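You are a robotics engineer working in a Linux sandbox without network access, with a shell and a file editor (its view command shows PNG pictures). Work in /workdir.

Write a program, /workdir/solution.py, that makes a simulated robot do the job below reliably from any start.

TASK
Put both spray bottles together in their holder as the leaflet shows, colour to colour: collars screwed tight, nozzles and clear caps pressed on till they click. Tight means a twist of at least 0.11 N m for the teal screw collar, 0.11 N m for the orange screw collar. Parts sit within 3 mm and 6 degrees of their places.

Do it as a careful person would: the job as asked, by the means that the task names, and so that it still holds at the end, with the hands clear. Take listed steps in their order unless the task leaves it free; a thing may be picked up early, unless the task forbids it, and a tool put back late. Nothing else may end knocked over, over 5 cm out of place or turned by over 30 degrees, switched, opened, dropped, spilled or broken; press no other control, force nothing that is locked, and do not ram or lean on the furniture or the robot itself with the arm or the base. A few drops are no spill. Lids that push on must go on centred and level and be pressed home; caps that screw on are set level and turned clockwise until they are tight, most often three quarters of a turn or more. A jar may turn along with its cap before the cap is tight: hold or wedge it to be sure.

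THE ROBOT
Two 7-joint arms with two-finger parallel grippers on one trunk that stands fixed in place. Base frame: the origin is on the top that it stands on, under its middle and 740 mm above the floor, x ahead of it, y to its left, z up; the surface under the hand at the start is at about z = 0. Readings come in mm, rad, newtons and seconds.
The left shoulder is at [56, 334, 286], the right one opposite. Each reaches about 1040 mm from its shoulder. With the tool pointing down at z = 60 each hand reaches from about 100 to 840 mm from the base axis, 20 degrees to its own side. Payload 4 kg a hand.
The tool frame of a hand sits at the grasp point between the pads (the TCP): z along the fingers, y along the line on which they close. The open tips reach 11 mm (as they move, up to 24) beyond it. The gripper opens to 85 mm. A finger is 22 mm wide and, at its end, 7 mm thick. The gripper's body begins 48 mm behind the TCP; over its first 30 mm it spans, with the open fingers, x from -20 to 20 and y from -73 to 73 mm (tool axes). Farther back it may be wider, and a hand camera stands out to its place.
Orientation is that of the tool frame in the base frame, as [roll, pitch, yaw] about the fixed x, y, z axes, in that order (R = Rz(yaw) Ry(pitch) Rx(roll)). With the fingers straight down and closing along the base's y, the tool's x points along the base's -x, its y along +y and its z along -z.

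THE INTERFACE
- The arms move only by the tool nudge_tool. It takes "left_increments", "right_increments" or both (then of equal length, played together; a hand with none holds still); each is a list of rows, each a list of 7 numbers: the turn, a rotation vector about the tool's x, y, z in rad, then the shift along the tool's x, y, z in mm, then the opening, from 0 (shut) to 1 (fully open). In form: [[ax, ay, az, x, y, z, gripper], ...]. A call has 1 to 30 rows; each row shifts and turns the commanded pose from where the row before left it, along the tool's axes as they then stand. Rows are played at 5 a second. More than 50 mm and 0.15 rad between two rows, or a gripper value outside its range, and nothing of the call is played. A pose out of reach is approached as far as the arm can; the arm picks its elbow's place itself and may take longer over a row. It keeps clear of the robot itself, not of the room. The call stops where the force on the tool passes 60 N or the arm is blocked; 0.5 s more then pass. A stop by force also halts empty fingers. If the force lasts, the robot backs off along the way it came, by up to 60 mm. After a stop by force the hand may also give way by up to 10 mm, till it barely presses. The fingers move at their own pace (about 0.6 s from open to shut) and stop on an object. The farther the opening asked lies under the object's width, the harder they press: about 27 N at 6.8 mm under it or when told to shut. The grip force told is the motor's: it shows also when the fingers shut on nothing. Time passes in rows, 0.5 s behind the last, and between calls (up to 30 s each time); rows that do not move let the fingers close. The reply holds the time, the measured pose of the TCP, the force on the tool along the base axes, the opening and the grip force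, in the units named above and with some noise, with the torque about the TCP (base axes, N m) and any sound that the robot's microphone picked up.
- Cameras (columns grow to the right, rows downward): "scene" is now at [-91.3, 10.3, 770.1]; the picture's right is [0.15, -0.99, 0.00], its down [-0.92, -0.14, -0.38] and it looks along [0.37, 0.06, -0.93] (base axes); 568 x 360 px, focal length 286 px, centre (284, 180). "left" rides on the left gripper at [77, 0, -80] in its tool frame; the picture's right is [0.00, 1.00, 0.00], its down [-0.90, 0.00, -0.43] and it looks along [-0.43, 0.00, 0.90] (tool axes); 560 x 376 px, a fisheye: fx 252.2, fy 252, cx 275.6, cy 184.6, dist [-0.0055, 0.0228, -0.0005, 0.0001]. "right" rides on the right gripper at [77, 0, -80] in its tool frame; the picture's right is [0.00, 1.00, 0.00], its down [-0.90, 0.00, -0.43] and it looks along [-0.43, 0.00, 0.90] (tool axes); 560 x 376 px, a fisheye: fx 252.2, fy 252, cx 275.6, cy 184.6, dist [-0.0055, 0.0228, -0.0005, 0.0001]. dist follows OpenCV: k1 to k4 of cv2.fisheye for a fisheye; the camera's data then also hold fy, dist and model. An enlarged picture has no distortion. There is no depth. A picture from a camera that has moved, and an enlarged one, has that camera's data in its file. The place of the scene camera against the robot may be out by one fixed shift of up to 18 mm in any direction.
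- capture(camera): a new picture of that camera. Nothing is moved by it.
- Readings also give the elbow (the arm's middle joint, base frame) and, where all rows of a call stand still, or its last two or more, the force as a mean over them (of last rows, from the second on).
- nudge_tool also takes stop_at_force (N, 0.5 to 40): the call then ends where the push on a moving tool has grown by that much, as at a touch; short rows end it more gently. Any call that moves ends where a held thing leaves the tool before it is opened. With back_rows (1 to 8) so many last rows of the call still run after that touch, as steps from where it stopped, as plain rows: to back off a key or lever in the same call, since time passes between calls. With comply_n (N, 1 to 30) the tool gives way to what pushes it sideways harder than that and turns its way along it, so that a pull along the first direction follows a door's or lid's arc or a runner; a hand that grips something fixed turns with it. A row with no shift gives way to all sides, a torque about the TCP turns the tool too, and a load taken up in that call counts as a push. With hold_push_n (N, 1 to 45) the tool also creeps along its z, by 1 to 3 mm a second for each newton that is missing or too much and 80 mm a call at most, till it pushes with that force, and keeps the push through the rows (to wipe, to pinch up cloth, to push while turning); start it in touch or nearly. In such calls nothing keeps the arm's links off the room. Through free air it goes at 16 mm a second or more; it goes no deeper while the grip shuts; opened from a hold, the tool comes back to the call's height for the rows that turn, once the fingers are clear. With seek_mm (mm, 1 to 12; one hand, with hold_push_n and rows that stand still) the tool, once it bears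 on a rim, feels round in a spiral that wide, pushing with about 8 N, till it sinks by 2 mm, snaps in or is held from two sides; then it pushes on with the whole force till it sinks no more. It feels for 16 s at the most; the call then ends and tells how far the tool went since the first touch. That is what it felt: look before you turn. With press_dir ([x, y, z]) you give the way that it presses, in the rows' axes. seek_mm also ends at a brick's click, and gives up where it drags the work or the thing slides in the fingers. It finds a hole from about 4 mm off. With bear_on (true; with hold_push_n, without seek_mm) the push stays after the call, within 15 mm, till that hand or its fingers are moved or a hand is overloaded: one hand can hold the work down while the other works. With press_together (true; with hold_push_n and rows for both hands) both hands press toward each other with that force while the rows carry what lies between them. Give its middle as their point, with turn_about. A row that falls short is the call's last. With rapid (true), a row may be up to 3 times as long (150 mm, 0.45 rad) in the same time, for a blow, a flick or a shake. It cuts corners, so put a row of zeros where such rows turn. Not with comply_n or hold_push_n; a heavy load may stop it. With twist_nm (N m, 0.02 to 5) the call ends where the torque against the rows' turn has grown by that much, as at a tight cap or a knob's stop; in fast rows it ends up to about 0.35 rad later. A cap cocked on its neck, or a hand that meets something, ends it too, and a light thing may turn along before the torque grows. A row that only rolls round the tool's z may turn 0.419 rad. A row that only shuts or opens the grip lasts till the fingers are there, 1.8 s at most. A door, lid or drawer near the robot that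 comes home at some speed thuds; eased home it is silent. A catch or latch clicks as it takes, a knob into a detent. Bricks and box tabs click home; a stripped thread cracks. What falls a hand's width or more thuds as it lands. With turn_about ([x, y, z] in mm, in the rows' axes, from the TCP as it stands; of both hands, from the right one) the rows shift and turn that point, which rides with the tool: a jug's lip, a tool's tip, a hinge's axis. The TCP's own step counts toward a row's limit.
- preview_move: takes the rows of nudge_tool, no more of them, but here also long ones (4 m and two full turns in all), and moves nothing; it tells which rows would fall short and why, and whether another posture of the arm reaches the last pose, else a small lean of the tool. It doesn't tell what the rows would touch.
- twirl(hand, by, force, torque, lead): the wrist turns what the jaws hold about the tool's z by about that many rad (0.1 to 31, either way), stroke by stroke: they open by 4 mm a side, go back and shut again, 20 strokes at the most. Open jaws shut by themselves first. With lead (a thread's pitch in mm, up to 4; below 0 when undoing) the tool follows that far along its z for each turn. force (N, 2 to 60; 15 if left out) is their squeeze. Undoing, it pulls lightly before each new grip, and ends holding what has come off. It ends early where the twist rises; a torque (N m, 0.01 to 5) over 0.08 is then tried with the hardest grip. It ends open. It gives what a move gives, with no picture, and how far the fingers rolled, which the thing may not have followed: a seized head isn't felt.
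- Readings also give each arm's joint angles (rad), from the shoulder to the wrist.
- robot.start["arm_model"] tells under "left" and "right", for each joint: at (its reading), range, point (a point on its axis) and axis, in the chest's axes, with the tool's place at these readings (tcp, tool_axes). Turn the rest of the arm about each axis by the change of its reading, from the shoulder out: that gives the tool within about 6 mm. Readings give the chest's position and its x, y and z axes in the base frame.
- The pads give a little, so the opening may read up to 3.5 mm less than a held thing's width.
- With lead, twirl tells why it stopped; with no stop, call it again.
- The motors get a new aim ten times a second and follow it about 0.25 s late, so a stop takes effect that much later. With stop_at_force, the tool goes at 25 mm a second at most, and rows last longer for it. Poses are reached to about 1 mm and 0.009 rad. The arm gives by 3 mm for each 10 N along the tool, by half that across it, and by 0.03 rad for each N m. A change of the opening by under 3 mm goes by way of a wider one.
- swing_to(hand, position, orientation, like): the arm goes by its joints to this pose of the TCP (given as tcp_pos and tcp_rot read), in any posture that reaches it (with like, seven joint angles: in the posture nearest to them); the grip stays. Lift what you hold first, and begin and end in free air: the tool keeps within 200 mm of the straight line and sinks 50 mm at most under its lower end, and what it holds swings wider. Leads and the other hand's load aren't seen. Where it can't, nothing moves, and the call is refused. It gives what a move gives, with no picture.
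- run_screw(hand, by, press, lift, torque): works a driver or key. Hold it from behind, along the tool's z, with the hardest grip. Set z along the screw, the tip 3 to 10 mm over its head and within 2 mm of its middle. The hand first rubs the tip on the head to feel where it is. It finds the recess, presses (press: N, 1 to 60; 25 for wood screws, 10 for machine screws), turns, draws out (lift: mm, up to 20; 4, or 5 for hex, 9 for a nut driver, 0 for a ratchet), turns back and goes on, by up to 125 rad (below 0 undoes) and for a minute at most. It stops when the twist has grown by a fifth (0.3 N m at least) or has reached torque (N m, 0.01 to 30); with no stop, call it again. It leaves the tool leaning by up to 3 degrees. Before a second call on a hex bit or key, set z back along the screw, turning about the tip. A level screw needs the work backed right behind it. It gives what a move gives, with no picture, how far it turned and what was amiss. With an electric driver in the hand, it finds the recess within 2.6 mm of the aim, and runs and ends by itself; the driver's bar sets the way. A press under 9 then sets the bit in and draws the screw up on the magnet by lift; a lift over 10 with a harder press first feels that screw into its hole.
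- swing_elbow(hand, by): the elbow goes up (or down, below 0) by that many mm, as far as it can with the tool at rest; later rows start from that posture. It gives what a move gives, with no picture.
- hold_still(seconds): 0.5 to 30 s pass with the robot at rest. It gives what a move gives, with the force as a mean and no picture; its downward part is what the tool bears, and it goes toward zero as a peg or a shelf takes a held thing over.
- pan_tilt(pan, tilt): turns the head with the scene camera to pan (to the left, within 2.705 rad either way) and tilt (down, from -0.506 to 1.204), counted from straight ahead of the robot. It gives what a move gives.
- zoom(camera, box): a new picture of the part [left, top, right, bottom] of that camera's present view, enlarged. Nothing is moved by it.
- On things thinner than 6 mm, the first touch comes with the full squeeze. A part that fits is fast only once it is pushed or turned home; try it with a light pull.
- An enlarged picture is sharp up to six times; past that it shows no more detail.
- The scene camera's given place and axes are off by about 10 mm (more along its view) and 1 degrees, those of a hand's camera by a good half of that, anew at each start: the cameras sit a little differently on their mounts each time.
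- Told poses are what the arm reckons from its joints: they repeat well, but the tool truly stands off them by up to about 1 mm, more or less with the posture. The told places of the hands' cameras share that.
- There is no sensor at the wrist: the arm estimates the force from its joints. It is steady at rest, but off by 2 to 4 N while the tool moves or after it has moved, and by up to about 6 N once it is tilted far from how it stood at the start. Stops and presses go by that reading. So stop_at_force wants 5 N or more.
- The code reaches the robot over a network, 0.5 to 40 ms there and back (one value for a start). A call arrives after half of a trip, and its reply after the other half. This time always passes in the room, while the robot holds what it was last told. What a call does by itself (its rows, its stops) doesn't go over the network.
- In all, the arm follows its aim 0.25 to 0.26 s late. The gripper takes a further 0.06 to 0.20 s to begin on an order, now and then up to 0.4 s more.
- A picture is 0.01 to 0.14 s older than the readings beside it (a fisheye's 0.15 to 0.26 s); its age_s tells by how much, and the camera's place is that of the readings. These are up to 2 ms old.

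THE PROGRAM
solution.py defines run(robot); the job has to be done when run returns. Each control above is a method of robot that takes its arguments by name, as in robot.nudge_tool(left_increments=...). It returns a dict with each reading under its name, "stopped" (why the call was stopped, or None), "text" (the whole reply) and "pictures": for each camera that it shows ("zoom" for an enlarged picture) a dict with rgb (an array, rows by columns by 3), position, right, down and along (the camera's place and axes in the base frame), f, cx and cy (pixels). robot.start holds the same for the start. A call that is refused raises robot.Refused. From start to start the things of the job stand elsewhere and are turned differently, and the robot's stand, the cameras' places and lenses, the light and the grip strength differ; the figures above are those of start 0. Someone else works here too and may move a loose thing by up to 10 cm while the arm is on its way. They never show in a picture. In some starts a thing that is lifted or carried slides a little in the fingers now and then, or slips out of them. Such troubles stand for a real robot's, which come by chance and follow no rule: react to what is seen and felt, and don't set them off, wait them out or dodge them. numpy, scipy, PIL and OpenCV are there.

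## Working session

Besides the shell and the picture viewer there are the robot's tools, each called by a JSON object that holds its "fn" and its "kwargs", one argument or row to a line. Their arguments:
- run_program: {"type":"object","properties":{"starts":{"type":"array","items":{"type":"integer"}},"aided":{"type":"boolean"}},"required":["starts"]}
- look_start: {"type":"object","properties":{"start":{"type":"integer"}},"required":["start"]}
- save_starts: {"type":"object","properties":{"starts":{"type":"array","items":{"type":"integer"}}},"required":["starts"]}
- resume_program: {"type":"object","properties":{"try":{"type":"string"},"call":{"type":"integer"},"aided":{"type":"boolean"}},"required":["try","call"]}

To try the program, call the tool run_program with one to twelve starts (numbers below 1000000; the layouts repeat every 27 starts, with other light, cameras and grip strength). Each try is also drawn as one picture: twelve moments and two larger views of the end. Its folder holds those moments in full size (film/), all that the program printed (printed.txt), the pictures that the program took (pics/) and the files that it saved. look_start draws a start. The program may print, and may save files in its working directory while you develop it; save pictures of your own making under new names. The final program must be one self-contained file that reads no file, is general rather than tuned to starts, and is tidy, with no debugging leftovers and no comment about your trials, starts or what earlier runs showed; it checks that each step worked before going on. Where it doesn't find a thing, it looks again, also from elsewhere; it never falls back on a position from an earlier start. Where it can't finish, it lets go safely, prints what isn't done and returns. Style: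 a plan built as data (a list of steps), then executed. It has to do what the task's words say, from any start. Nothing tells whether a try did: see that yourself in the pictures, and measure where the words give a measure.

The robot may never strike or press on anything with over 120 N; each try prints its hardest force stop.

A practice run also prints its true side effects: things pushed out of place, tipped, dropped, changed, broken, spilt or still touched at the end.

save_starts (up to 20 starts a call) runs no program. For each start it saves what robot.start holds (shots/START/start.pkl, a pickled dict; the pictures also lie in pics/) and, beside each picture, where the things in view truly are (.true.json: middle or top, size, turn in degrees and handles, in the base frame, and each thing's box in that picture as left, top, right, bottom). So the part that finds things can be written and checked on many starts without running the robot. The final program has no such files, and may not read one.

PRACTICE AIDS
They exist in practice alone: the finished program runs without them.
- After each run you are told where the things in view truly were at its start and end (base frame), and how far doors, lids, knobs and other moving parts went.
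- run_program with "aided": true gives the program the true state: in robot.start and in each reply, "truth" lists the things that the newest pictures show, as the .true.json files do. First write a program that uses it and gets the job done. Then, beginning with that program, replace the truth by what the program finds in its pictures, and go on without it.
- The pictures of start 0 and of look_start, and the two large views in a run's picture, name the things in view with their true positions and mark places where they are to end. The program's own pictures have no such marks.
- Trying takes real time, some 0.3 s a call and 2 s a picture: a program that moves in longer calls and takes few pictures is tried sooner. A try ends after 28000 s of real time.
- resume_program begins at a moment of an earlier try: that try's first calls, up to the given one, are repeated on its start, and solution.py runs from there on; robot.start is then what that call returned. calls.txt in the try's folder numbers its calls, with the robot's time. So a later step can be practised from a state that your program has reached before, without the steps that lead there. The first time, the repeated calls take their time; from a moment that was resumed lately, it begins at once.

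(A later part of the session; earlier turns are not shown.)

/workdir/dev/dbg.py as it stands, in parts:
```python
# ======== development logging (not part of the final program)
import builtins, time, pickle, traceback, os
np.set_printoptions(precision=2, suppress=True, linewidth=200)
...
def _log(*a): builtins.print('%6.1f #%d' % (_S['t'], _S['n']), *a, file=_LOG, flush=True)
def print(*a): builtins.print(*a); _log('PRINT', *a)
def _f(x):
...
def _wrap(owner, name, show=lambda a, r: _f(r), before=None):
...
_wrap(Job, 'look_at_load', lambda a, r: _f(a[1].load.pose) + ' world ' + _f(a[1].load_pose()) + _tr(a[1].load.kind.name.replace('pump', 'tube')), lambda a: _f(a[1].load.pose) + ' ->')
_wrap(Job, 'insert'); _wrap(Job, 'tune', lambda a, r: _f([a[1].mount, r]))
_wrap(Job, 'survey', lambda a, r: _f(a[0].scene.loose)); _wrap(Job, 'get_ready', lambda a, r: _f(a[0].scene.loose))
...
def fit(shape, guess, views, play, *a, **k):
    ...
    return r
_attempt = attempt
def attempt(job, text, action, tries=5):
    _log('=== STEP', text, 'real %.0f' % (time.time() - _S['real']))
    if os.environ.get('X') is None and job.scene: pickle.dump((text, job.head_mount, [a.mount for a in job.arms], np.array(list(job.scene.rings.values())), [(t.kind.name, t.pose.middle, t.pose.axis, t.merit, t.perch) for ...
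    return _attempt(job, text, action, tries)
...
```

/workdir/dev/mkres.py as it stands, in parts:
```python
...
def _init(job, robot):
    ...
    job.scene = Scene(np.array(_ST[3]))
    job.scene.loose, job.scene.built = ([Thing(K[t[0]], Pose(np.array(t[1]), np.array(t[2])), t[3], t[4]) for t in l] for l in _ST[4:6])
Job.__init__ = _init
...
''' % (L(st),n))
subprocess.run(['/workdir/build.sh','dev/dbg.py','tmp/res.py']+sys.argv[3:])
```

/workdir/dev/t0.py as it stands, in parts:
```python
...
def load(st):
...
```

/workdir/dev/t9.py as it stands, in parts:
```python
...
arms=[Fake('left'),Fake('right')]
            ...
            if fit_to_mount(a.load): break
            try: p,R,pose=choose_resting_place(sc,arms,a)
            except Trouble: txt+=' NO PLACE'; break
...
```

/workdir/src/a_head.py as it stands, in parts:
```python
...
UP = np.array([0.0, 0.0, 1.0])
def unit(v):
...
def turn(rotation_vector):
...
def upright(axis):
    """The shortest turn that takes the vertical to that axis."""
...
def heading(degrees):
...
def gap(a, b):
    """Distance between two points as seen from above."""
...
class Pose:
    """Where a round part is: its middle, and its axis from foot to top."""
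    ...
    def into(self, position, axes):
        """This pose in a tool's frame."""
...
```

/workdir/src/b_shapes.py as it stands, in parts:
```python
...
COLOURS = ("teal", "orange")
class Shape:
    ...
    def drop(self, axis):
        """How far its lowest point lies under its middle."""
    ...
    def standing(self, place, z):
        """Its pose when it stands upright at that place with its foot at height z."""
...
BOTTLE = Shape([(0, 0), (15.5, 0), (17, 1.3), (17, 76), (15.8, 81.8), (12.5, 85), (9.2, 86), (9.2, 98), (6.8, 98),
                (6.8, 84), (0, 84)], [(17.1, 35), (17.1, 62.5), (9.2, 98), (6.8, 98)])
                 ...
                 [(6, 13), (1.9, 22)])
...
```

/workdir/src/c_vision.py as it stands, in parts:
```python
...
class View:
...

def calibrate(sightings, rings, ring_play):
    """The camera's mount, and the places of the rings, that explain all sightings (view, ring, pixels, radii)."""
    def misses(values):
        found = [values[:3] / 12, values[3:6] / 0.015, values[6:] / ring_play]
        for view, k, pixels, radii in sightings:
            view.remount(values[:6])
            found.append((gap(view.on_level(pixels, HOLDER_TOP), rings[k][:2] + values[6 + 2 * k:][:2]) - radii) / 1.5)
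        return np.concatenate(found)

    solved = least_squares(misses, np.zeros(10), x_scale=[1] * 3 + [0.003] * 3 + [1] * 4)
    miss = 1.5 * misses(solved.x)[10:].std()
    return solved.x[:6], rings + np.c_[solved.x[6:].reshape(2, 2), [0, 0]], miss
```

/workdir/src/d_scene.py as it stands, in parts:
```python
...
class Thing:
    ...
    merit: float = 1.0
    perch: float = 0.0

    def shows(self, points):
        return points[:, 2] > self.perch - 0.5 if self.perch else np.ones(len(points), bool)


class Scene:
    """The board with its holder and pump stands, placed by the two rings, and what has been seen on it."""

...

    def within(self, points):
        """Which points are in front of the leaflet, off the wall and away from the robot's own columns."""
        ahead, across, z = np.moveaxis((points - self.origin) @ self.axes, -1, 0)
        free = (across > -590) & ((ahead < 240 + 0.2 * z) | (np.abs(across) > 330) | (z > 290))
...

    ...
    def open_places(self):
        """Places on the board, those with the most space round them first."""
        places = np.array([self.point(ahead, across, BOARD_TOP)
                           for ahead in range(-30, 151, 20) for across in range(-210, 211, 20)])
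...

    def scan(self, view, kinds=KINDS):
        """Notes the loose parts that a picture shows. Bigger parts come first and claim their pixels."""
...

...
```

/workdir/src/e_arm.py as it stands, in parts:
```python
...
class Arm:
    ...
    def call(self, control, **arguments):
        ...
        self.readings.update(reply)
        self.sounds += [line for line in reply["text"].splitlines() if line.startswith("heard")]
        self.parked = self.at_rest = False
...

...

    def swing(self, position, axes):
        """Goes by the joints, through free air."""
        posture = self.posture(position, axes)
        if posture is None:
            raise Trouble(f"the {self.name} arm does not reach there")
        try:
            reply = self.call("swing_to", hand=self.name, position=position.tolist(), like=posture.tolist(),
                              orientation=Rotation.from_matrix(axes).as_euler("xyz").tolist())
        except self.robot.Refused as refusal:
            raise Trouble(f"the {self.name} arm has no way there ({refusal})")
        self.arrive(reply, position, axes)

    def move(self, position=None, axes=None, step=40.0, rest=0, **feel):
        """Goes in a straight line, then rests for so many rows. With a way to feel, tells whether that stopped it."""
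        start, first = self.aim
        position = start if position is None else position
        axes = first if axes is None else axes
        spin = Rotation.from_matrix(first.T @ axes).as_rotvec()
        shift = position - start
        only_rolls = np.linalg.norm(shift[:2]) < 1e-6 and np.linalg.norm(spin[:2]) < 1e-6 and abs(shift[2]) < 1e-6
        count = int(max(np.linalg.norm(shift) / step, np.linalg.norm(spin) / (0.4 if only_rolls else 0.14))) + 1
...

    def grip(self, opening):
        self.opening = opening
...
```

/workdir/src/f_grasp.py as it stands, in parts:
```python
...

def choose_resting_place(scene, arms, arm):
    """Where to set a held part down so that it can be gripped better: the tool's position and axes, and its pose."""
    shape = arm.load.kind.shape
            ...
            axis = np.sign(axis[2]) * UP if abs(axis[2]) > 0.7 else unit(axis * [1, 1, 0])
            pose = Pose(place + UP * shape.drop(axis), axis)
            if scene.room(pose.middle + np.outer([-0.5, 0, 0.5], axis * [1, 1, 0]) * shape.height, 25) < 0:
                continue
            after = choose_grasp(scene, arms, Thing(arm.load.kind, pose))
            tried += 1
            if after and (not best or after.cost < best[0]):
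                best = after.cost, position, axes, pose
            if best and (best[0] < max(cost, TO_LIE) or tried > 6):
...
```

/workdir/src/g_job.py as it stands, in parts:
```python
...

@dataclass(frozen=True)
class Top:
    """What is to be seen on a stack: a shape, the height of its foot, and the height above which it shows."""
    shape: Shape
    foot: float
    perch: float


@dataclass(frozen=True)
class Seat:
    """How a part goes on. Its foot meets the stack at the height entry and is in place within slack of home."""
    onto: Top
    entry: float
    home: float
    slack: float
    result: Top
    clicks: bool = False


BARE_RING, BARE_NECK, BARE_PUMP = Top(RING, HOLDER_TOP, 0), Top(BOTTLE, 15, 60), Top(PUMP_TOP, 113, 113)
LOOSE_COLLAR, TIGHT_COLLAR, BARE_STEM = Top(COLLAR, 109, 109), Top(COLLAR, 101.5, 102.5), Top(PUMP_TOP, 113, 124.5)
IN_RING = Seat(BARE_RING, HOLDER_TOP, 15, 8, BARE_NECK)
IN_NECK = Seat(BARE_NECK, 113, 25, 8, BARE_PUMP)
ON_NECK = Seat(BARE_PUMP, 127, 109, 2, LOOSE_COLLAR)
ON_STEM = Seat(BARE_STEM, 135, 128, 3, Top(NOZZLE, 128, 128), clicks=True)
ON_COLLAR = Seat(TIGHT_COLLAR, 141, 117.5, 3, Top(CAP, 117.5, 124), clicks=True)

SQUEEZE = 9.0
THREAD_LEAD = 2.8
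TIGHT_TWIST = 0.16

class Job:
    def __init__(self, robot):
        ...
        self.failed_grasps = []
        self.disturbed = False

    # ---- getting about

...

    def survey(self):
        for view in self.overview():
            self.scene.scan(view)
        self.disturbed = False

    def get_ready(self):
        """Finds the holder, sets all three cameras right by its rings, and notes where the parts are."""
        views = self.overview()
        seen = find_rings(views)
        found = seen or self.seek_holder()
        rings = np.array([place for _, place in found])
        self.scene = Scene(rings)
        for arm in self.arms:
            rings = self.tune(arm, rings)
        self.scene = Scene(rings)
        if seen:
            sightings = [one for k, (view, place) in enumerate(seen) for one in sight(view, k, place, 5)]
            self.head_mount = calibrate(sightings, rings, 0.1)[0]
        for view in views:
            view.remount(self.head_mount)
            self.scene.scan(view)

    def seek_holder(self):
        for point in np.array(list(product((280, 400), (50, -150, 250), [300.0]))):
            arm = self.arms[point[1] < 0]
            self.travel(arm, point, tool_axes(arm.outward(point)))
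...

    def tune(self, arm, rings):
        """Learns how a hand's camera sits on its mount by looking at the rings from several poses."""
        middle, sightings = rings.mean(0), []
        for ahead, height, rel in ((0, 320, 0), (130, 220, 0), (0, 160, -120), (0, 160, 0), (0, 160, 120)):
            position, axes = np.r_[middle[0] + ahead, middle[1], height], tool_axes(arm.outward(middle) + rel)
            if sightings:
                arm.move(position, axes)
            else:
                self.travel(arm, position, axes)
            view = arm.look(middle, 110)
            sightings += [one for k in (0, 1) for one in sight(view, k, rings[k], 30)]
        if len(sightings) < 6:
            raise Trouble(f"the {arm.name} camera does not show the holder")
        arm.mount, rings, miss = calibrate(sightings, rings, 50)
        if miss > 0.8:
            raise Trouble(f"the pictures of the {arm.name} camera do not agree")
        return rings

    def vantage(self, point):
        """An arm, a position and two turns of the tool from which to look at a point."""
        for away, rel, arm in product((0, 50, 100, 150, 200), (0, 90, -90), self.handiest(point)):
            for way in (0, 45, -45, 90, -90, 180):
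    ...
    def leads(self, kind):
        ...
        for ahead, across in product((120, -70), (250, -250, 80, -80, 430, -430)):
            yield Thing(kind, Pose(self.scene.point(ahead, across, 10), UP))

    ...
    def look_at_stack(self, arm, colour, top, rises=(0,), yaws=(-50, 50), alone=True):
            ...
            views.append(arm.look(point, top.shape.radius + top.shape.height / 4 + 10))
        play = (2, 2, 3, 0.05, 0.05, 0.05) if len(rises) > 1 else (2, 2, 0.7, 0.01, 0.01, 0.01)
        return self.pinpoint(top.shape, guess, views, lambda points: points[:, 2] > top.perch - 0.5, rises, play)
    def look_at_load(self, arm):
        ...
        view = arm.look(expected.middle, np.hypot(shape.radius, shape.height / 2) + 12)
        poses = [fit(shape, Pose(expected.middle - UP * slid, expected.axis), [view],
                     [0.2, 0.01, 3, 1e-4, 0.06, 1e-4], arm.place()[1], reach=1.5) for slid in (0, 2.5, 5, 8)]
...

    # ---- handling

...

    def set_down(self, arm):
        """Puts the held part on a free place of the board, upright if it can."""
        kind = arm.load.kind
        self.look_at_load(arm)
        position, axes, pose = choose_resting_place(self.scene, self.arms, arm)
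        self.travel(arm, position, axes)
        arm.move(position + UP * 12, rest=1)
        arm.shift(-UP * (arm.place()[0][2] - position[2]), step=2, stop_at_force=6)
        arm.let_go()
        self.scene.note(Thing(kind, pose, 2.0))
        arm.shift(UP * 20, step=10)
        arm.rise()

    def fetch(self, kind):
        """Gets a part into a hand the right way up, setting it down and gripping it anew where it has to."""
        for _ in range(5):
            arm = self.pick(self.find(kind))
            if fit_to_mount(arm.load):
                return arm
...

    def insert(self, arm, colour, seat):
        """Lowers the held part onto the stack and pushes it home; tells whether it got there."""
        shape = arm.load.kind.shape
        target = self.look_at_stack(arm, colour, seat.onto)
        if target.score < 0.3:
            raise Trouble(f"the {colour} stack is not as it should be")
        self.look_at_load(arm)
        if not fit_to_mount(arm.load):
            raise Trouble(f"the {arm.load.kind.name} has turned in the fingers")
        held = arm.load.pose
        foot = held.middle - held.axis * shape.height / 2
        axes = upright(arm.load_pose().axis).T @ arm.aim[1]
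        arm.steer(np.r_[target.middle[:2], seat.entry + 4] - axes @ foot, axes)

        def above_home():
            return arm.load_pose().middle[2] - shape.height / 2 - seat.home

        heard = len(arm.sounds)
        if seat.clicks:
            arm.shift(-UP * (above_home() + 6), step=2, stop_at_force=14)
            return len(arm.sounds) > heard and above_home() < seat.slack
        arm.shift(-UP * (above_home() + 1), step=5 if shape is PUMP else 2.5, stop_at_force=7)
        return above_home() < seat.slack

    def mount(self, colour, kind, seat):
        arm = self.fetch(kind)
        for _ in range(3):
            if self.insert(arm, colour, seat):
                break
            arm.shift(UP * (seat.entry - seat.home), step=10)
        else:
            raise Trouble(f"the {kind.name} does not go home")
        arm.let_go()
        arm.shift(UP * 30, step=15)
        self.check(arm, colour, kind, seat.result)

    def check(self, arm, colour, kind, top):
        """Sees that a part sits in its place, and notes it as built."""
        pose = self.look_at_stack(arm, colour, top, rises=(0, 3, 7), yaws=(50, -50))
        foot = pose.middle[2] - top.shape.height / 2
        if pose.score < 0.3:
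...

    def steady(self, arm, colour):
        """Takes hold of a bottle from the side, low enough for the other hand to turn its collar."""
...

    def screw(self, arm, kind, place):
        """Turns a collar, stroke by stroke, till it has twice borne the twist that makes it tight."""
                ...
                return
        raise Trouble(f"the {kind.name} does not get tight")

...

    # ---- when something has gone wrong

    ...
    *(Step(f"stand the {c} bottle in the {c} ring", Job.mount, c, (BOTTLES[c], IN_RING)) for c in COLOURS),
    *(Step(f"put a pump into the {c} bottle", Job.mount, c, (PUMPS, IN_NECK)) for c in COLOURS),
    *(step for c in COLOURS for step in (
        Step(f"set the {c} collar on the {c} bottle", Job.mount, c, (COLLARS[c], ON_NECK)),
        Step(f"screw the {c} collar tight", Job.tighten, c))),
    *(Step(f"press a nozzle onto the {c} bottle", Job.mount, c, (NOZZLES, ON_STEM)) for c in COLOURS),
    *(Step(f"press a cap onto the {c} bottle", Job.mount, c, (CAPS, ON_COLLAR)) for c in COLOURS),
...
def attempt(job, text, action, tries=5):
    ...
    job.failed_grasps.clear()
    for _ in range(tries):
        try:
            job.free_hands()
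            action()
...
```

```bash
cd /workdir && python3 - <<'E'
def sub(p,a,b,new):
    s=open(p).read(); i=s.index(a); j=s.index(b,i) if b else len(s); open(p,'w').write(s[:i]+new+s[j:])
def rep(p,a,b):
    s=open(p).read(); assert a in s,(p,a); open(p,'w').write(s.replace(a,b))

# ---- calibration with a drift by height
sub('src/c_vision.py','def calibrate(',None,'''def calibrate(sightings, rings, ring_play):
    """The camera's mount, and the places of the rings, that explain all sightings (view, ring, pixels, radii).

    An arm's told place drifts a little with its height, so the rings may seem to drift too."""
    lowest = min(view.told[0][2] for view, *_ in sightings)

    def misses(values):
        found = [values[:3] / 12, values[3:6] / 0.015, values[6:10] / ring_play, values[10:] / 0.01]
        for view, k, pixels, radii in sightings:
            view.remount(values[:6])
            middle = rings[k][:2] + values[6 + 2 * k:][:2] + values[10:] * (view.told[0][2] - lowest)
            found.append((gap(view.on_level(pixels, HOLDER_TOP), middle) - radii) / 1.5)
        return np.concatenate(found)

    solved = least_squares(misses, np.zeros(12), x_scale=[1] * 3 + [0.003] * 3 + [1] * 4 + [0.003] * 2)
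    miss = 1.5 * misses(solved.x)[12:].std()
    return solved.x[:6], rings + np.c_[solved.x[6:10].reshape(2, 2), [0, 0]], miss


''')

# ---- scene: the holder has a frame of its own
sub('src/d_scene.py','class Scene:','    def within(','''class Frame:
    """Axes set by the holder's two rings: ahead, across to the left, and up."""

    def __init__(self, rings):
        across = unit(rings[0] - rings[1])
        across = across * np.sign(across[1])
        self.axes = np.array([np.cross(across, UP), across, UP]).T
        self.origin = rings.mean(0) * [1, 1, 0]

    def point(self, ahead, across, z):
        return self.origin + self.axes @ [ahead, across, z]

    def measure(self, points):
        return np.moveaxis((points - self.origin) @ self.axes, -1, 0)


class Scene:
    """The board with its pump stands, the holder, and what has been seen on and round them."""

    def __init__(self, rings):
        self.board = self.holder = Frame(rings)
        self.rings = dict(zip(COLOURS, rings))
        self.stands = [self.board.point(75, side * 250, STAND_TOP) for side in (1, -1)]
        self.loose = [Thing(PUMPS, PUMP.standing(stand, STAND_TOP - 88), 1, STAND_TOP) for stand in self.stands]
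        self.built, self.shunned = [], []

    def place_holder(self, rings):
        """Notes where the holder is now; what stands in it has gone along."""
        for colour, ring in zip(COLOURS, rings):
            for thing in self.built:
                if thing.stack == colour:
                    thing.pose.middle += ring - self.rings[colour]
            self.rings[colour] = ring
        self.holder = Frame(rings)

    def ground(self, points, margin=0.0):
        """The height of the table, the board or the holder under these points, or within margin of them."""
        level = 0.0
        for frame, middle, deep, wide, top in ((self.board, 75, 155, 360, BOARD_TOP), (self.holder, 0, 43, 96, 19),
                                               (self.holder, 0, 33, 86, HOLDER_TOP)):
            ahead, across, _ = frame.measure(points)
            level = np.where((np.abs(ahead - middle) < deep + margin) & (np.abs(across) < wide + margin), top, level)
        return level

''')
rep('src/d_scene.py','''    perch: float = 0.0

''','''    perch: float = 0.0
    stack: str = ""

''')
rep('src/d_scene.py',"ahead, across, z = np.moveaxis((points - self.origin) @ self.axes, -1, 0)","ahead, across, z = self.board.measure(points)")
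sub('src/d_scene.py','        places = np.array([self.point(','    def scan(','''        places = np.array([self.board.point(ahead, across, BOARD_TOP)
                           for ahead in range(-30, 151, 20) for across in range(-210, 211, 20)])
        edge = [self.holder.point(ahead, across, 0) for ahead in (-40, 40) for across in range(-90, 91, 30)]
        space = [gap(places, point) for point in edge + self.shunned] + [gap(places, stand) - 35 for stand in self.stands]
        space += [gap(places, thing.pose.middle) - thing.kind.shape.height / 2 for thing in self.loose]
        space = np.min(space, axis=0) * (self.ground(places) == BOARD_TOP)
        return places[np.argsort(-np.minimum(space, 75) + 0.05 * gap(places, self.board.origin))][:(space > 30).sum()]

''')

# ---- arm
sub('src/e_arm.py','    def swing(self','    def move(self','''    def swing(self, position, axes):
        """Goes through free air by the joints; if that is refused, to a point above with the fingers down, and on."""
        plain = tool_axes(self.outward(position))
        above = np.r_[position[:2], max(self.lifted(position, plain, self.load)[2], position[2]) + 50]
        for place, turned in ((position, axes), (above, plain)):
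            posture = self.posture(place, turned)
            if posture is None:
                continue
            try:
                reply = self.call("swing_to", hand=self.name, position=place.tolist(), like=posture.tolist(),
                                  orientation=Rotation.from_matrix(turned).as_euler("xyz").tolist())
            except self.robot.Refused:
                continue
            self.arrive(reply, place, turned)
            if place is above:
                self.move(position, axes)
            return
        raise Trouble(f"the {self.name} arm has no way there")

''')
rep('src/e_arm.py',"step=40.0, rest=0","step=30.0, rest=0")
rep('src/e_arm.py','''    def grip(self, opening):''','''    def press(self, force, depth):
        """Creeps ahead, by about depth at the most, till it pushes with that force; tells whether a click was heard."""
        heard = len(self.sounds)
        self.play([[0] * 6] * (int(depth / 3) + 6), *self.aim, hold_push_n=force)
        self.aim = self.place()[0], self.aim[1]
        return len(self.sounds) > heard

    def grip(self, opening):''')
rep('src/e_arm.py','''if line.startswith("heard")]''','''if line.startswith("heard") and "thud" not in line]''')

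# ---- job
G='src/g_job.py'
sub(G,'@dataclass(frozen=True)\nclass Seat','class Job:','''@dataclass(frozen=True)
class Seat:
    """How a part goes on. Its foot meets the stack at the height entry and is in place within slack of home.

    A part that fits snugly is pressed on with the force push."""
    onto: Top
    result: Top
    entry: float
    home: float
    slack: float
    push: float = 0.0
    clicks: bool = False


BARE_RING, BARE_NECK, BARE_PUMP = Top(RING, HOLDER_TOP, 0), Top(BOTTLE, 15, 60), Top(PUMP_TOP, 113, 113)
LOOSE_COLLAR, TIGHT_COLLAR, BARE_STEM = Top(COLLAR, 109, 109), Top(COLLAR, 101.5, 102.5), Top(PUMP_TOP, 113, 124.5)
IN_RING = Seat(BARE_RING, BARE_NECK, entry=HOLDER_TOP, home=15, slack=12)
IN_NECK = Seat(BARE_NECK, BARE_PUMP, entry=113, home=25, slack=12)
ON_NECK = Seat(BARE_PUMP, LOOSE_COLLAR, entry=127, home=109, slack=1.5, push=5)
ON_STEM = Seat(BARE_STEM, Top(NOZZLE, 128, 128), entry=135, home=128, slack=3, push=13, clicks=True)
ON_COLLAR = Seat(TIGHT_COLLAR, Top(CAP, 117.5, 124), entry=141, home=117.5, slack=3, push=13, clicks=True)

SQUEEZE = 9.0
SPIRAL = [0.45 * np.sqrt(k) * heading(137.5 * k) for k in range(20)]
THREAD_LEAD = 2.8
TIGHT_TWIST = 0.16


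''')
rep(G,"        self.disturbed = False\n\n    # ---- getting","        self.disturbed = self.retrying = False\n\n    # ---- getting")
sub(G,'    def survey(self):','    def seek_holder(','''    def survey(self):
        """Notes where the holder and the loose parts are now."""
        views = self.overview()
        seen = find_rings(views)
        if seen and max(gap(place, self.scene.rings[colour]) for (_, place), colour in zip(seen, COLOURS)) > 6:
            self.scene.place_holder(np.array([place for _, place in seen]))
        for view in views:
            self.scene.scan(view)
        self.disturbed = False

    def get_ready(self):
        """Finds the holder, sets all three cameras right by its rings, and notes where the parts are."""
        views = self.overview()
        seen = find_rings(views)
        rings = np.array([place for _, place in seen or self.seek_holder()])
        for arm in self.arms:
            rings = self.tune(arm, rings)
        if seen:
            sightings = [one for k, (view, place) in enumerate(seen) for one in sight(view, k, place, 5)]
            self.head_mount = calibrate(sightings, rings, 0.1)[0]
        for view in views:
            view.remount(self.head_mount)
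            self.scene.scan(view)

''')
sub(G,'    def tune(self','    def vantage(','''    def tune(self, arm, rings):
        """Learns how a hand's camera sits on its mount by looking at the rings from three sides, far and near."""
        self.travel(arm, np.r_[rings.mean(0)[:2], 240], tool_axes(0))
        arm.opening, sightings = 3.0, []
        for height, yaws in ((240, (0, 90, 180)), (100, (180, 90, 0))):
            middle, found = rings.mean(0), []
            for yaw in yaws:
                arm.move(np.r_[middle[:2], height], tool_axes(-arm.side * yaw))
                view = arm.look(middle, 95 if sightings else 115)
                found += [one for k in (0, 1) for one in sight(view, k, rings[k], 8 if sightings else 30)]
            if len(found) < 4:
                raise Trouble(f"the {arm.name} camera does not show the holder")
            sightings += found
            mount, rings, miss = calibrate(sightings, rings, 50)
            if miss > 0.8:
                raise Trouble(f"the pictures of the {arm.name} camera do not agree")
            arm.mount, self.scene = mount, self.scene or Scene(rings)
            self.scene.place_holder(rings)
        return rings

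''')
rep(G,"self.scene.point(ahead, across, 10)","self.scene.board.point(ahead, across, 10)")
rep(G,"else (2, 2, 0.7, 0.01, 0.01, 0.01)","else (2, 2, 1.5, 0.01, 0.01, 0.01)")
sub(G,'        poses = [fit(shape, Pose(expected.middle - UP','    # ---- handling','''        axes = arm.place()[1]
        guesses = [Pose(expected.middle - UP * slid, expected.axis) for slid in (0, 2.5, 5, 8)]
        guesses += [Pose(expected.middle, turn(axes[:, 1] * swung) @ expected.axis) for swung in (-0.15, 0.15)]
        poses = [fit(shape, guess, [view], [0.2, 0.2, 3, 0.003, 0.06, 0.003], axes, reach=1.5) for guess in guesses]
        pose = max(poses, key=lambda pose: pose.score * (1.1 if pose is poses[0] else 1))
        if pose.score > 0.3:
            arm.load.pose = pose.into(*arm.place())

''')
sub(G,'    def set_down(self','    def fetch(','''    def set_down(self, arm):
        """Puts the held part on a free place of the board, upright if it can; a pump goes back into a stand."""
        kind, scene = arm.load.kind, self.scene
        self.look_at_load(arm)
        position, axes, thing = choose_stand(scene, arm) or choose_resting_place(scene, self.arms, arm)
        scene.shunned.append(thing.pose.middle)
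        self.travel(arm, position, axes)
        arm.steer(position + UP * (100 if thing.perch else 12))
        arm.move(position, step=5 if thing.perch else 2, stop_at_force=6)
        if arm.place()[0][2] > position[2] + 7:
            raise Trouble(f"something is in the way of the {kind.name}")
        arm.let_go()
        scene.shunned.pop()
        scene.note(thing)
        arm.shift(UP * 20, step=10)
        arm.rise()

''')
sub(G,'    def insert(self','    def steady(','''    def insert(self, arm, colour, seat):
        """Lowers the held part onto the stack till it is home. Where it lands on a rim, it is tried a little aside."""
        kind = arm.load.kind
        target = self.look_at_stack(arm, colour, seat.onto)
        if target.score < 0.3:
            self.disturbed = True
            raise Trouble(f"the {colour} stack is not as it should be")
        self.look_at_load(arm)
        if not fit_to_mount(arm.load):
            raise Trouble(f"the {kind.name} has turned in the fingers")
        axes = upright(arm.load_pose().axis).T @ arm.aim[1]
        foot = arm.load.pose.middle - arm.load.pose.axis * kind.shape.height / 2
        home = target.middle + UP * (seat.home - seat.onto.foot - seat.onto.shape.height / 2) - axes @ foot
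        height = seat.entry - seat.home
        for aside in SPIRAL if seat.push else 2 * np.array(SPIRAL[:5]):
            arm.steer(home + aside + UP * (height + 5), axes)
            if not seat.push:
                arm.move(home + aside - UP, step=4, stop_at_force=7)
            elif arm.press(seat.push, height + 5):
                return True
            height = arm.place()[0][2] - home[2]
            if height < seat.slack:
                return False
            arm.shift(UP * 5)
        if height > seat.entry - seat.home - 3:
            raise Trouble(f"the {kind.name} does not go on")
        arm.shift(-UP * 5, step=2, stop_at_force=6)
        return False

    def push_on(self, arm, thing):
        """Presses a part that sits on a stack with the shut fingertips."""
        arm.opening = 0.0
        arm.steer(thing.pose.middle + UP * (thing.kind.shape.height / 2 + fingertips(0) + 5))
        arm.press(25, 10)
        arm.rise()

    def find_on_stack(self, arm, colour, kind, top):
        """The part as it sits on the stack and how much too high it is, or None if it is not there."""
        for yaws in ((50, -50), (-100, 0)):
            pose = self.look_at_stack(arm, colour, top, rises=(0, 3, 7), yaws=yaws)
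            if pose.score > 0.36:
                high = pose.middle[2] - top.shape.height / 2 - top.foot
                pose.middle = pose.middle - pose.axis * (kind.shape.height - top.shape.height) / 2
                return Thing(kind, pose, 3.0, top.perch, colour), high
        return None

    def accept(self, thing, high):
        """Notes a part as built if it sits in its place, else as loose."""
        scene = self.scene
        if abs(high) > 2.2 or thing.pose.tilt > 6:
            scene.note(thing)
            return False
        scene.forget(thing)
        scene.built = [other for other in scene.built if (other.kind, other.stack) != (thing.kind, thing.stack)] + [thing]
        return True

    def settled(self, arm, colour, kind, seat, clicked=False):
        """Looks whether a part is in its place on the stack; one that has not clicked yet is pressed first."""
        found = self.find_on_stack(arm, colour, kind, seat.result)
        if found and seat.clicks and not clicked and found[0].pose.tilt < 10:
            self.push_on(arm, found[0])
            found = self.find_on_stack(arm, colour, kind, seat.result)
        return bool(found) and self.accept(*found)

    def mount(self, colour, kind, seat):
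        if self.retrying and self.settled(self.handiest(self.scene.rings[colour])[0], colour, kind, seat):
            return
        arm = self.fetch(kind)
        clicked = self.insert(arm, colour, seat)
        arm.let_go()
        arm.shift(UP * 30, step=15)
        if not self.settled(arm, colour, kind, seat, clicked):
            raise Trouble(f"the {kind.name} does not sit right on the {colour} stack")

    def centre_pump(self, colour):
        """Pinches the pump's flange together with the neck under it, from two sides, so that a collar fits over both."""
        arm = self.handiest(self.scene.rings[colour])[0]
        pump = self.look_at_stack(arm, colour, BARE_PUMP)
        if pump.score < 0.3:
            raise Trouble(f"the pump is not in the {colour} bottle")
        for rel in (50, -40):
            arm.opening = 34.0
            arm.steer(pump.middle + UP * 5, tool_axes(arm.outward(pump.middle) + rel))
            arm.grip(14.0)
            width = arm.read("width")
            arm.grip(34.0)
            if abs(width - 18.4) > 3:
                raise Trouble(f"the fingers missed the neck of the {colour} bottle")

''')
sub(G,'    def screw(self','    # ---- when something','''    def screw(self, arm, kind, collar):
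        """Turns a collar down its thread, stroke by stroke, till it has borne the twist three times running."""
        start, outward = np.r_[collar.middle[:2], 129], arm.outward(collar.middle)
        to_go = (collar.middle[2] - COLLAR.height / 2 - TIGHT_COLLAR.foot) / THREAD_LEAD * 2 * np.pi
        arm.opening, stops = kind.width + 9, 0
        for _ in range(14):
            arm.move(axes=tool_axes(outward))
            arm.move(axes=tool_axes(outward + 147))
            arm.steer(start)
            arm.grip(kind.width - SQUEEZE)
            if abs(arm.read("width") - kind.width) > 3:
                raise Trouble(f"the fingers missed the {kind.name}")
            before = arm.read("joint angles")[6]
            if stops >= 3:
                stops = int(self.stroke(arm, 4)) - 1
            stops = stops + 1 if self.stroke(arm, 16, twist_nm=TIGHT_TWIST) else 0
            to_go -= abs(arm.read("joint angles")[6] - before)
            arm.grip(kind.width + 9)
            if stops >= 3:
                return
        raise Trouble(f"the {kind.name} does not get tight")

    def tighten(self, colour):
        """One hand holds the bottle while the other screws its collar down."""
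        kind = COLLARS[colour]
        holder, screwer = self.arms[::1 if (self.scene.rings[colour] - self.scene.holder.origin)[1] > 0 else -1]
        self.steady(holder, colour)
        try:
            yaws = (-holder.side * 60, -holder.side * 140)
            collar = self.look_at_stack(screwer, colour, LOOSE_COLLAR, rises=(0, -3.5, -7), yaws=yaws, alone=False)
            if collar.score < 0.3:
                raise Trouble(f"the {kind.name} is not on its bottle")
            self.screw(screwer, kind, collar)
        finally:
            screwer.grip(kind.width + 9)
            screwer.rise()
            holder.grip(54.0)
            holder.shift(-55 * holder.aim[1][:, 2], step=15)
            screwer.park()
        found = self.find_on_stack(holder, colour, kind, TIGHT_COLLAR)
        if not found or found[1] > 1.5 or not self.accept(*found):
            raise Trouble(f"the {kind.name} is not down on its bottle")

''')
sub(G,'            before = arm.read("joint angles")[6]','        raise Trouble(f"the {kind.name} does not get tight")','''            before = arm.read("joint angles")[6]
            stops = stops + 1 if self.stroke(arm, 16, twist_nm=TIGHT_TWIST) else 0
            to_go -= abs(arm.read("joint angles")[6] - before)
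            if stops >= 3 and to_go > 3:
                self.stroke(arm, -2)
            arm.grip(kind.width + 9)
            if stops >= 3 and to_go <= 3:
                return
''')
rep(G,'''    *(Step(f"put a pump into the {c} bottle", Job.mount, c, (PUMPS, IN_NECK)) for c in COLOURS),
''','''    *(step for c in COLOURS for step in (
        Step(f"put a pump into the {c} bottle", Job.mount, c, (PUMPS, IN_NECK)),
        Step(f"centre the pump on the {c} bottle", Job.centre_pump, c))),
''')
rep(G,'''    for _ in range(tries):
        try:
''','''    for count in range(tries):
        job.retrying = count > 0
        try:
''')
F='src/f_grasp.py'
rep(F,'''the tool's position and axes, and its pose."""''','''the tool's position and axes, and the part."""''')
rep(F,'''            pose = Pose(place + UP * shape.drop(axis), axis)
            if scene.room(pose.middle + np.outer''','''            thing = Thing(arm.load.kind, Pose(place + UP * shape.drop(axis), axis), 2.0)
            if scene.room(thing.pose.middle + np.outer''')
rep(F,"after = choose_grasp(scene, arms, Thing(arm.load.kind, pose))","after = choose_grasp(scene, arms, thing)")
rep(F,"best = after.cost, position, axes, pose","best = after.cost, position, axes, thing")
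rep(F,'''def choose_resting_place(''','''def choose_stand(scene, arm):
    """A free stand for a held pump: the tool's position and axes, and the pump in it. None if there is no such."""
    taken = scene.shunned + [thing.pose.middle for thing in scene.loose if thing.perch]
    for stand, rel in product(scene.stands, (0, 60, -60, 120, -120)):
        if arm.load.kind is PUMPS and fit_to_mount(arm.load) and all(gap(stand, place) > 20 for place in taken):
            thing = Thing(PUMPS, PUMP.standing(stand, STAND_TOP - 88), 2.0, STAND_TOP)
            axes = tool_axes(arm.outward(stand) + rel, round(lean(arm.load.pose)))
            position = thing.pose.middle - axes @ arm.load.pose.middle
            if arm.reaches(scene, position, axes, arm.load):
                return position, axes, thing
    return None


def choose_resting_place(''')

D='dev/dbg.py'
rep(D,"(t.kind.name, t.pose.middle, t.pose.axis, t.merit, t.perch) for t in job.scene.built","(t.kind.name, t.pose.middle, t.pose.axis, t.merit, t.perch, t.stack) for t in job.scene.built")
rep('dev/mkres.py',"t[3], t[4])","*t[3:])")
rep('dev/t9.py',"try: p,R,pose=choose_resting_place(sc,arms,a)","try: p,R,pose=choose_resting_place(sc,arms,a); pose=pose.pose")
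s=open(D).read()
s=s.replace("_attempt = attempt\n",'''_pin = Job.pinpoint
def _pinpoint(shape, guess, views, shows, *a, **k):
    r = _pin(shape, guess, views, shows, *a, **k)
    fr = sys._getframe(2)
    if fr.f_code.co_name == 'insert':
        top = fr.f_locals['seat'].result
        q = _pin(top.shape, top.shape.standing(guess.middle, top.foot), views, lambda p: p[:, 2] > top.perch - .5, (0, 3, 7), (2, 2, 3, .05, .05, .05))
        _log('absent', _f(top), _f(q))
    return r
Job.pinpoint = staticmethod(_pinpoint)
_cal = calibrate
def calibrate(*a):
    r = _cal(*a); _log('calibrate', len(a[0]), r[0][:3], r[0][3:] * 1000, 'miss %.2f' % r[2]); return r
_attempt = attempt
''').replace("import builtins, time,","import sys, builtins, time,")
s=s.replace("_wrap(Job, 'insert'); ","_wrap(Job, 'insert'); _wrap(Job, 'push_on'); ")
s=s.replace("def print(*a): builtins.print(*a); _log('PRINT', *a)","def print(*a): builtins.print(*[str(x)[:110] for x in a]); _log('PRINT', *a)")
open(D,'w').write(s)
E
./build.sh dev/dbg.py; grep -n "self.scene.origin\|scene.point\|\.check(" src/*.py
```

```text
1534 solution.py
```

```bash
cd /workdir && ls && wc -l src/*.py && cat src/a_head.py src/e_arm.py
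```

```text
build.sh
dev
last.sh
lg.sh
pics
runs
shots
solution.py
src
start0
tmp
tools_montage.py
tools_truth.py
   59 src/a_head.py
  100 src/b_shapes.py
  248 src/c_vision.py
  152 src/d_scene.py
  212 src/e_arm.py
  150 src/f_grasp.py
  529 src/g_job.py
 1450 total
"""Puts two spray bottles together in their holder. Lengths are in mm, in the base frame."""
from dataclasses import dataclass
from functools import lru_cache
from itertools import product

import cv2
import numpy as np
from scipy.optimize import least_squares
from scipy.spatial.transform import Rotation

UP = np.array([0.0, 0.0, 1.0])


def unit(v):
    return v / np.maximum(np.linalg.norm(v, axis=-1, keepdims=True), 1e-9)


def turn(rotation_vector):
    return Rotation.from_rotvec(rotation_vector).as_matrix()


def upright(axis):
    """The shortest turn that takes the vertical to that axis."""
    return Rotation.align_vectors([axis], [UP])[0].as_matrix()


def heading(degrees):
    return np.array([np.cos(np.radians(degrees)), np.sin(np.radians(degrees)), 0.0])


def angle(a, b):
    return np.degrees(np.arccos(np.clip(unit(a) @ unit(b), -1, 1)))


def gap(a, b):
    """Distance between two points as seen from above."""
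    return np.linalg.norm((np.asarray(a)[..., :2] - np.asarray(b)[..., :2]), axis=-1)


@dataclass
class Pose:
    """Where a round part is: its middle, and its axis from foot to top."""
    middle: np.ndarray
    axis: np.ndarray
    score: float = 0.0

    @property
    def tilt(self):
        return angle(self.axis, UP)

    def out_of(self, position, axes):
        """This pose, given in a tool's frame, in the base frame."""
        return Pose(position + axes @ self.middle, axes @ self.axis, self.score)

    def into(self, position, axes):
        """This pose in a tool's frame."""
        return Pose(axes.T @ (self.middle - position), axes.T @ self.axis, self.score)


# ---------------------------------------------------------------- the arms

UPPER_ARM, FOREARM, HAND_LENGTH = 421.0, 314.5, 309.5
FULL_OPENING = 85.0
LENS = np.array([77.0, 0.0, -80.0])
LENS_AXES = np.array([[0, 1, 0], [-0.9024, 0, -0.4309], [-0.4309, 0, 0.9024]]).T
PARKING = {"left": (np.array([260.0, 560.0, 400.0]), 50), "right": (np.array([330.0, -350.0, 430.0]), 0)}


class Trouble(Exception):
    """Something did not go as it should; the step may be tried again."""


@lru_cache(maxsize=4096)
def tool_axes(yaw, pitch=0.0):
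    """Fingers down, the camera toward the heading yaw; pitch swings the fingers toward the camera's side."""
    return Rotation.from_euler("ZXY", [yaw, 180, pitch], degrees=True).as_matrix()


def fingertips(opening):
    """How far the fingertips stand past the TCP."""
    return np.interp(opening, [26, 34, 51, 70, 85], [24, 23, 20.7, 16, 10.8])


@lru_cache(maxsize=None)
def hand_points(opening=FULL_OPENING, shut=0.0):
    """Points on the hand and wrist, in the tool frame, for fingers that move between two openings."""
    points = [(x, side * (opening / 2 + y), fingertips(shut) - back)
              for back, thick in ((0, 8), (8, 14), (22, 19), (37, 24), (55, 28))
              for x, side, y in product((-11, 0, 11), (-1, 1), (0, thick / 2, thick))]
    knuckles, camera = ((-20, 20), (-73, 73), (-78, -48)), ((60, 94), (-15, 15), (-100, -66))
    plug, module = ((-53, -29), (-15, 15), (-110, -70)), ((32, 77), (-46, 46), (-160, -120))
    for box in (knuckles, camera, plug, module):
        points += product(*(np.linspace(low, high, int((high - low) / 18) + 2) for low, high in box))
    points += [heading(a) * (40 if z > -120 else 46) + UP * z for a in range(0, 360, 30) for z in range(-80, -330, -40)]
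    return np.array(points)


class Arm:
    def __init__(self, robot, name, readings):
        self.robot, self.name, self.readings = robot, name, readings
        self.side = 1 if name == "left" else -1
        self.shoulder = np.array([60.0, 330.0 * self.side, 286.0])
        self.mount = np.zeros(6)
        self.aim = self.place()
        self.opening = float(self.read("width"))
        self.load, self.load_width = None, 0.0
        self.parked = self.at_rest = False
        self.sounds = []

    def read(self, what):
        return np.array(self.readings[f"{self.name}_{what}"], float)

    def place(self):
        return self.read("tcp_pos"), Rotation.from_euler("xyz", self.read("tcp_rot")).as_matrix()

    def holds(self):
        return self.load is not None and abs(self.read("width") + 1 - self.load_width) < 4.5

    def load_pose(self):
        return self.load.pose.out_of(*self.place())

    def outward(self, point):
        """The heading from the shoulder to a point."""
        return np.degrees(np.arctan2(point[1] - self.shoulder[1], point[0] - self.shoulder[0]))

    def posture(self, position, axes):
        """Joint angles for this tool pose with the elbow up, or None where a joint would be near its end."""
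        wrist = position - HAND_LENGTH * axes[:, 2] - self.shoulder
        span = np.linalg.norm(wrist)
        if not 258 < span < 715:
            return None
        bend = np.arccos((span ** 2 - UPPER_ARM ** 2 - FOREARM ** 2) / (2 * UPPER_ARM * FOREARM))
        lean = np.arccos(wrist[2] / span) - np.arcsin(FOREARM * np.sin(bend) / span)
        pan = np.arctan2(wrist[1], wrist[0])
        rest = (turn(UP * pan) @ turn([0, lean + bend, 0])).T @ axes * [-1, -1, 1]
        sign = 1 if rest[0, 2] >= 0 else -1
        roll = np.arctan2(sign * rest[1, 2], sign * rest[0, 2])
        nod = sign * np.arccos(np.clip(rest[2, 2], -1, 1))
        spin = np.arctan2(sign * rest[2, 1], -sign * rest[2, 0])
        if abs(nod) > 1.9 or abs(spin) > 2.8 or abs(pan) > 2.0:
            return None
        return np.array([-self.side * pan, lean, 0, bend, self.side * roll, nod, self.side * spin])

    def lifted(self, position, axes, load=None):
        """The place straight over this one where the hand and its load are clear of all that stands on the board."""
        lowest = (hand_points() @ axes[2]).min()
        if load:
            lowest = min(lowest, load.pose.middle @ axes[2] - load.kind.shape.drop(axes @ load.pose.axis))
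        return np.r_[position[:2], CLEAR_HEIGHT - lowest]

    def reaches(self, scene, position, axes, load=None):
        """Whether the hand can come down to this pose, clear of the room and of the other, parked arm."""
        points = position + hand_points() @ axes.T
        other = PARKING["right" if self.side > 0 else "left"][0]
        return (scene.within(points).all() and gap(points, other).min() > 135
                and gap(points, self.shoulder * [1, -1, 1]).min() > 170
                and self.posture(position, axes) is not None
                and self.posture(self.lifted(position, axes, load), axes) is not None)

    def call(self, control, **arguments):
        reply = getattr(self.robot, control)(**arguments)
        self.readings.update(reply)
        self.sounds += [line for line in reply["text"].splitlines() if line.startswith("heard") and "thud" not in line]
        self.parked = self.at_rest = False
        return reply

    def arrive(self, reply, position, axes, may_stop=False):
        short = reply["stopped"] or "out of reach" in reply["text"]
        self.aim = self.place() if short else (position, axes)
        if self.load and not self.holds():
            raise Trouble(f"the {self.load.kind.name} has left the fingers")
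        if short and not (may_stop and reply["stopped"]):
            raise Trouble(f"the {self.name} arm fell short ({reply['stopped'] or 'out of reach'})")
        return bool(short)

    def swing(self, position, axes):
        """Goes through free air by the joints; if that is refused, to a point above with the fingers down, and on."""
        plain = tool_axes(self.outward(position))
        above = np.r_[position[:2], max(self.lifted(position, plain, self.load)[2], position[2]) + 50]
        for place, turned in ((position, axes), (above, plain)):
            posture = self.posture(place, turned)
            if posture is None:
                continue
            try:
                reply = self.call("swing_to", hand=self.name, position=place.tolist(), like=posture.tolist(),
                                  orientation=Rotation.from_matrix(turned).as_euler("xyz").tolist())
            except self.robot.Refused:
                continue
            self.arrive(reply, place, turned)
            if place is above:
                self.move(position, axes)
            return
        raise Trouble(f"the {self.name} arm has no way there")

    def move(self, position=None, axes=None, step=30.0, rest=0, **feel):
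        """Goes in a straight line, then rests for so many rows. With a way to feel, tells whether that stopped it."""
        start, first = self.aim
        position = start if position is None else position
        axes = first if axes is None else axes
        spin = Rotation.from_matrix(first.T @ axes).as_rotvec()
        shift = position - start
        only_rolls = np.linalg.norm(shift[:2]) < 1e-6 and np.linalg.norm(spin[:2]) < 1e-6 and abs(shift[2]) < 1e-6
        count = int(max(np.linalg.norm(shift) / step, np.linalg.norm(spin) / (0.4 if only_rolls else 0.14))) + 1
        rows = [[*spin / count, *(first @ turn(spin * k / count)).T @ shift / count] for k in range(count)]
        return self.play(rows + [[0] * 6] * rest, position, axes, **feel)

    def shift(self, by, **how):
        return self.move(self.aim[0] + by, **how)

    def play(self, rows, position, axes, **feel):
        rows = [[float(value) for value in (*row, np.clip(self.opening / FULL_OPENING, 0, 1))] for row in rows]
        for k in range(0, len(rows), 30):
            reply = self.call("nudge_tool", **{f"{self.name}_increments": rows[k:k + 30]}, **feel)
            if self.arrive(reply, position, axes, may_stop=bool(feel)):
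                return True
        return False

    def steer(self, position, axes=None):
        """Goes to a pose and makes up for a miss that is more than the slack in the joints."""
        self.move(position, axes)
        self.settle()
        axes, reached = self.aim[1], self.place()
        if np.linalg.norm(reached[0] - position) > 1 or np.abs(reached[1] - axes).max() > 0.015:
            self.aim = reached
            self.move(position, axes)
            self.settle()

    def settle(self):
        if not self.at_rest:
            self.move(rest=1)
            self.at_rest = True

    def press(self, force, depth):
        """Creeps ahead, by about depth at the most, till it pushes with that force; tells whether a click was heard."""
        heard = len(self.sounds)
        self.play([[0] * 6] * (int(depth / 3) + 6), *self.aim, hold_push_n=force)
        self.aim = self.place()[0], self.aim[1]
        return len(self.sounds) > heard

    def grip(self, opening):
        self.opening = opening
        self.play([[0] * 6], *self.aim)

    def let_go(self, spare=12.0):
        width, self.load = self.read("width"), None
        self.grip(float(width + spare))

    def rise(self):
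        above = self.lifted(*self.aim, self.load)
        if above[2] > self.aim[0][2] + 1:
            self.move(above)

    def park(self):
        if not self.parked:
            position, yaw = PARKING[self.name]
            self.rise()
            self.swing(position, tool_axes(yaw))
            self.parked = True

    def look(self, point, half):
        """An enlarged picture that reaches half mm round a point."""
        self.settle()
        position, axes = self.place()
        seen = (axes @ LENS_AXES).T @ (point - position - axes @ LENS)
        pixel = np.array([275.6, 184.6]) + 252 * unit(seen[:2]) * np.arccos(unit(seen)[2])
        reach = 252 * np.arctan(half / np.linalg.norm(seen))
        pixel = np.clip(pixel, reach, np.array([560, 376]) - reach)
        box = np.r_[pixel - reach, pixel + reach].clip(0, [560, 376, 560, 376])
        return View(self.robot.zoom(camera=self.name, box=box.tolist())["pictures"]["zoom"], self.mount)
```

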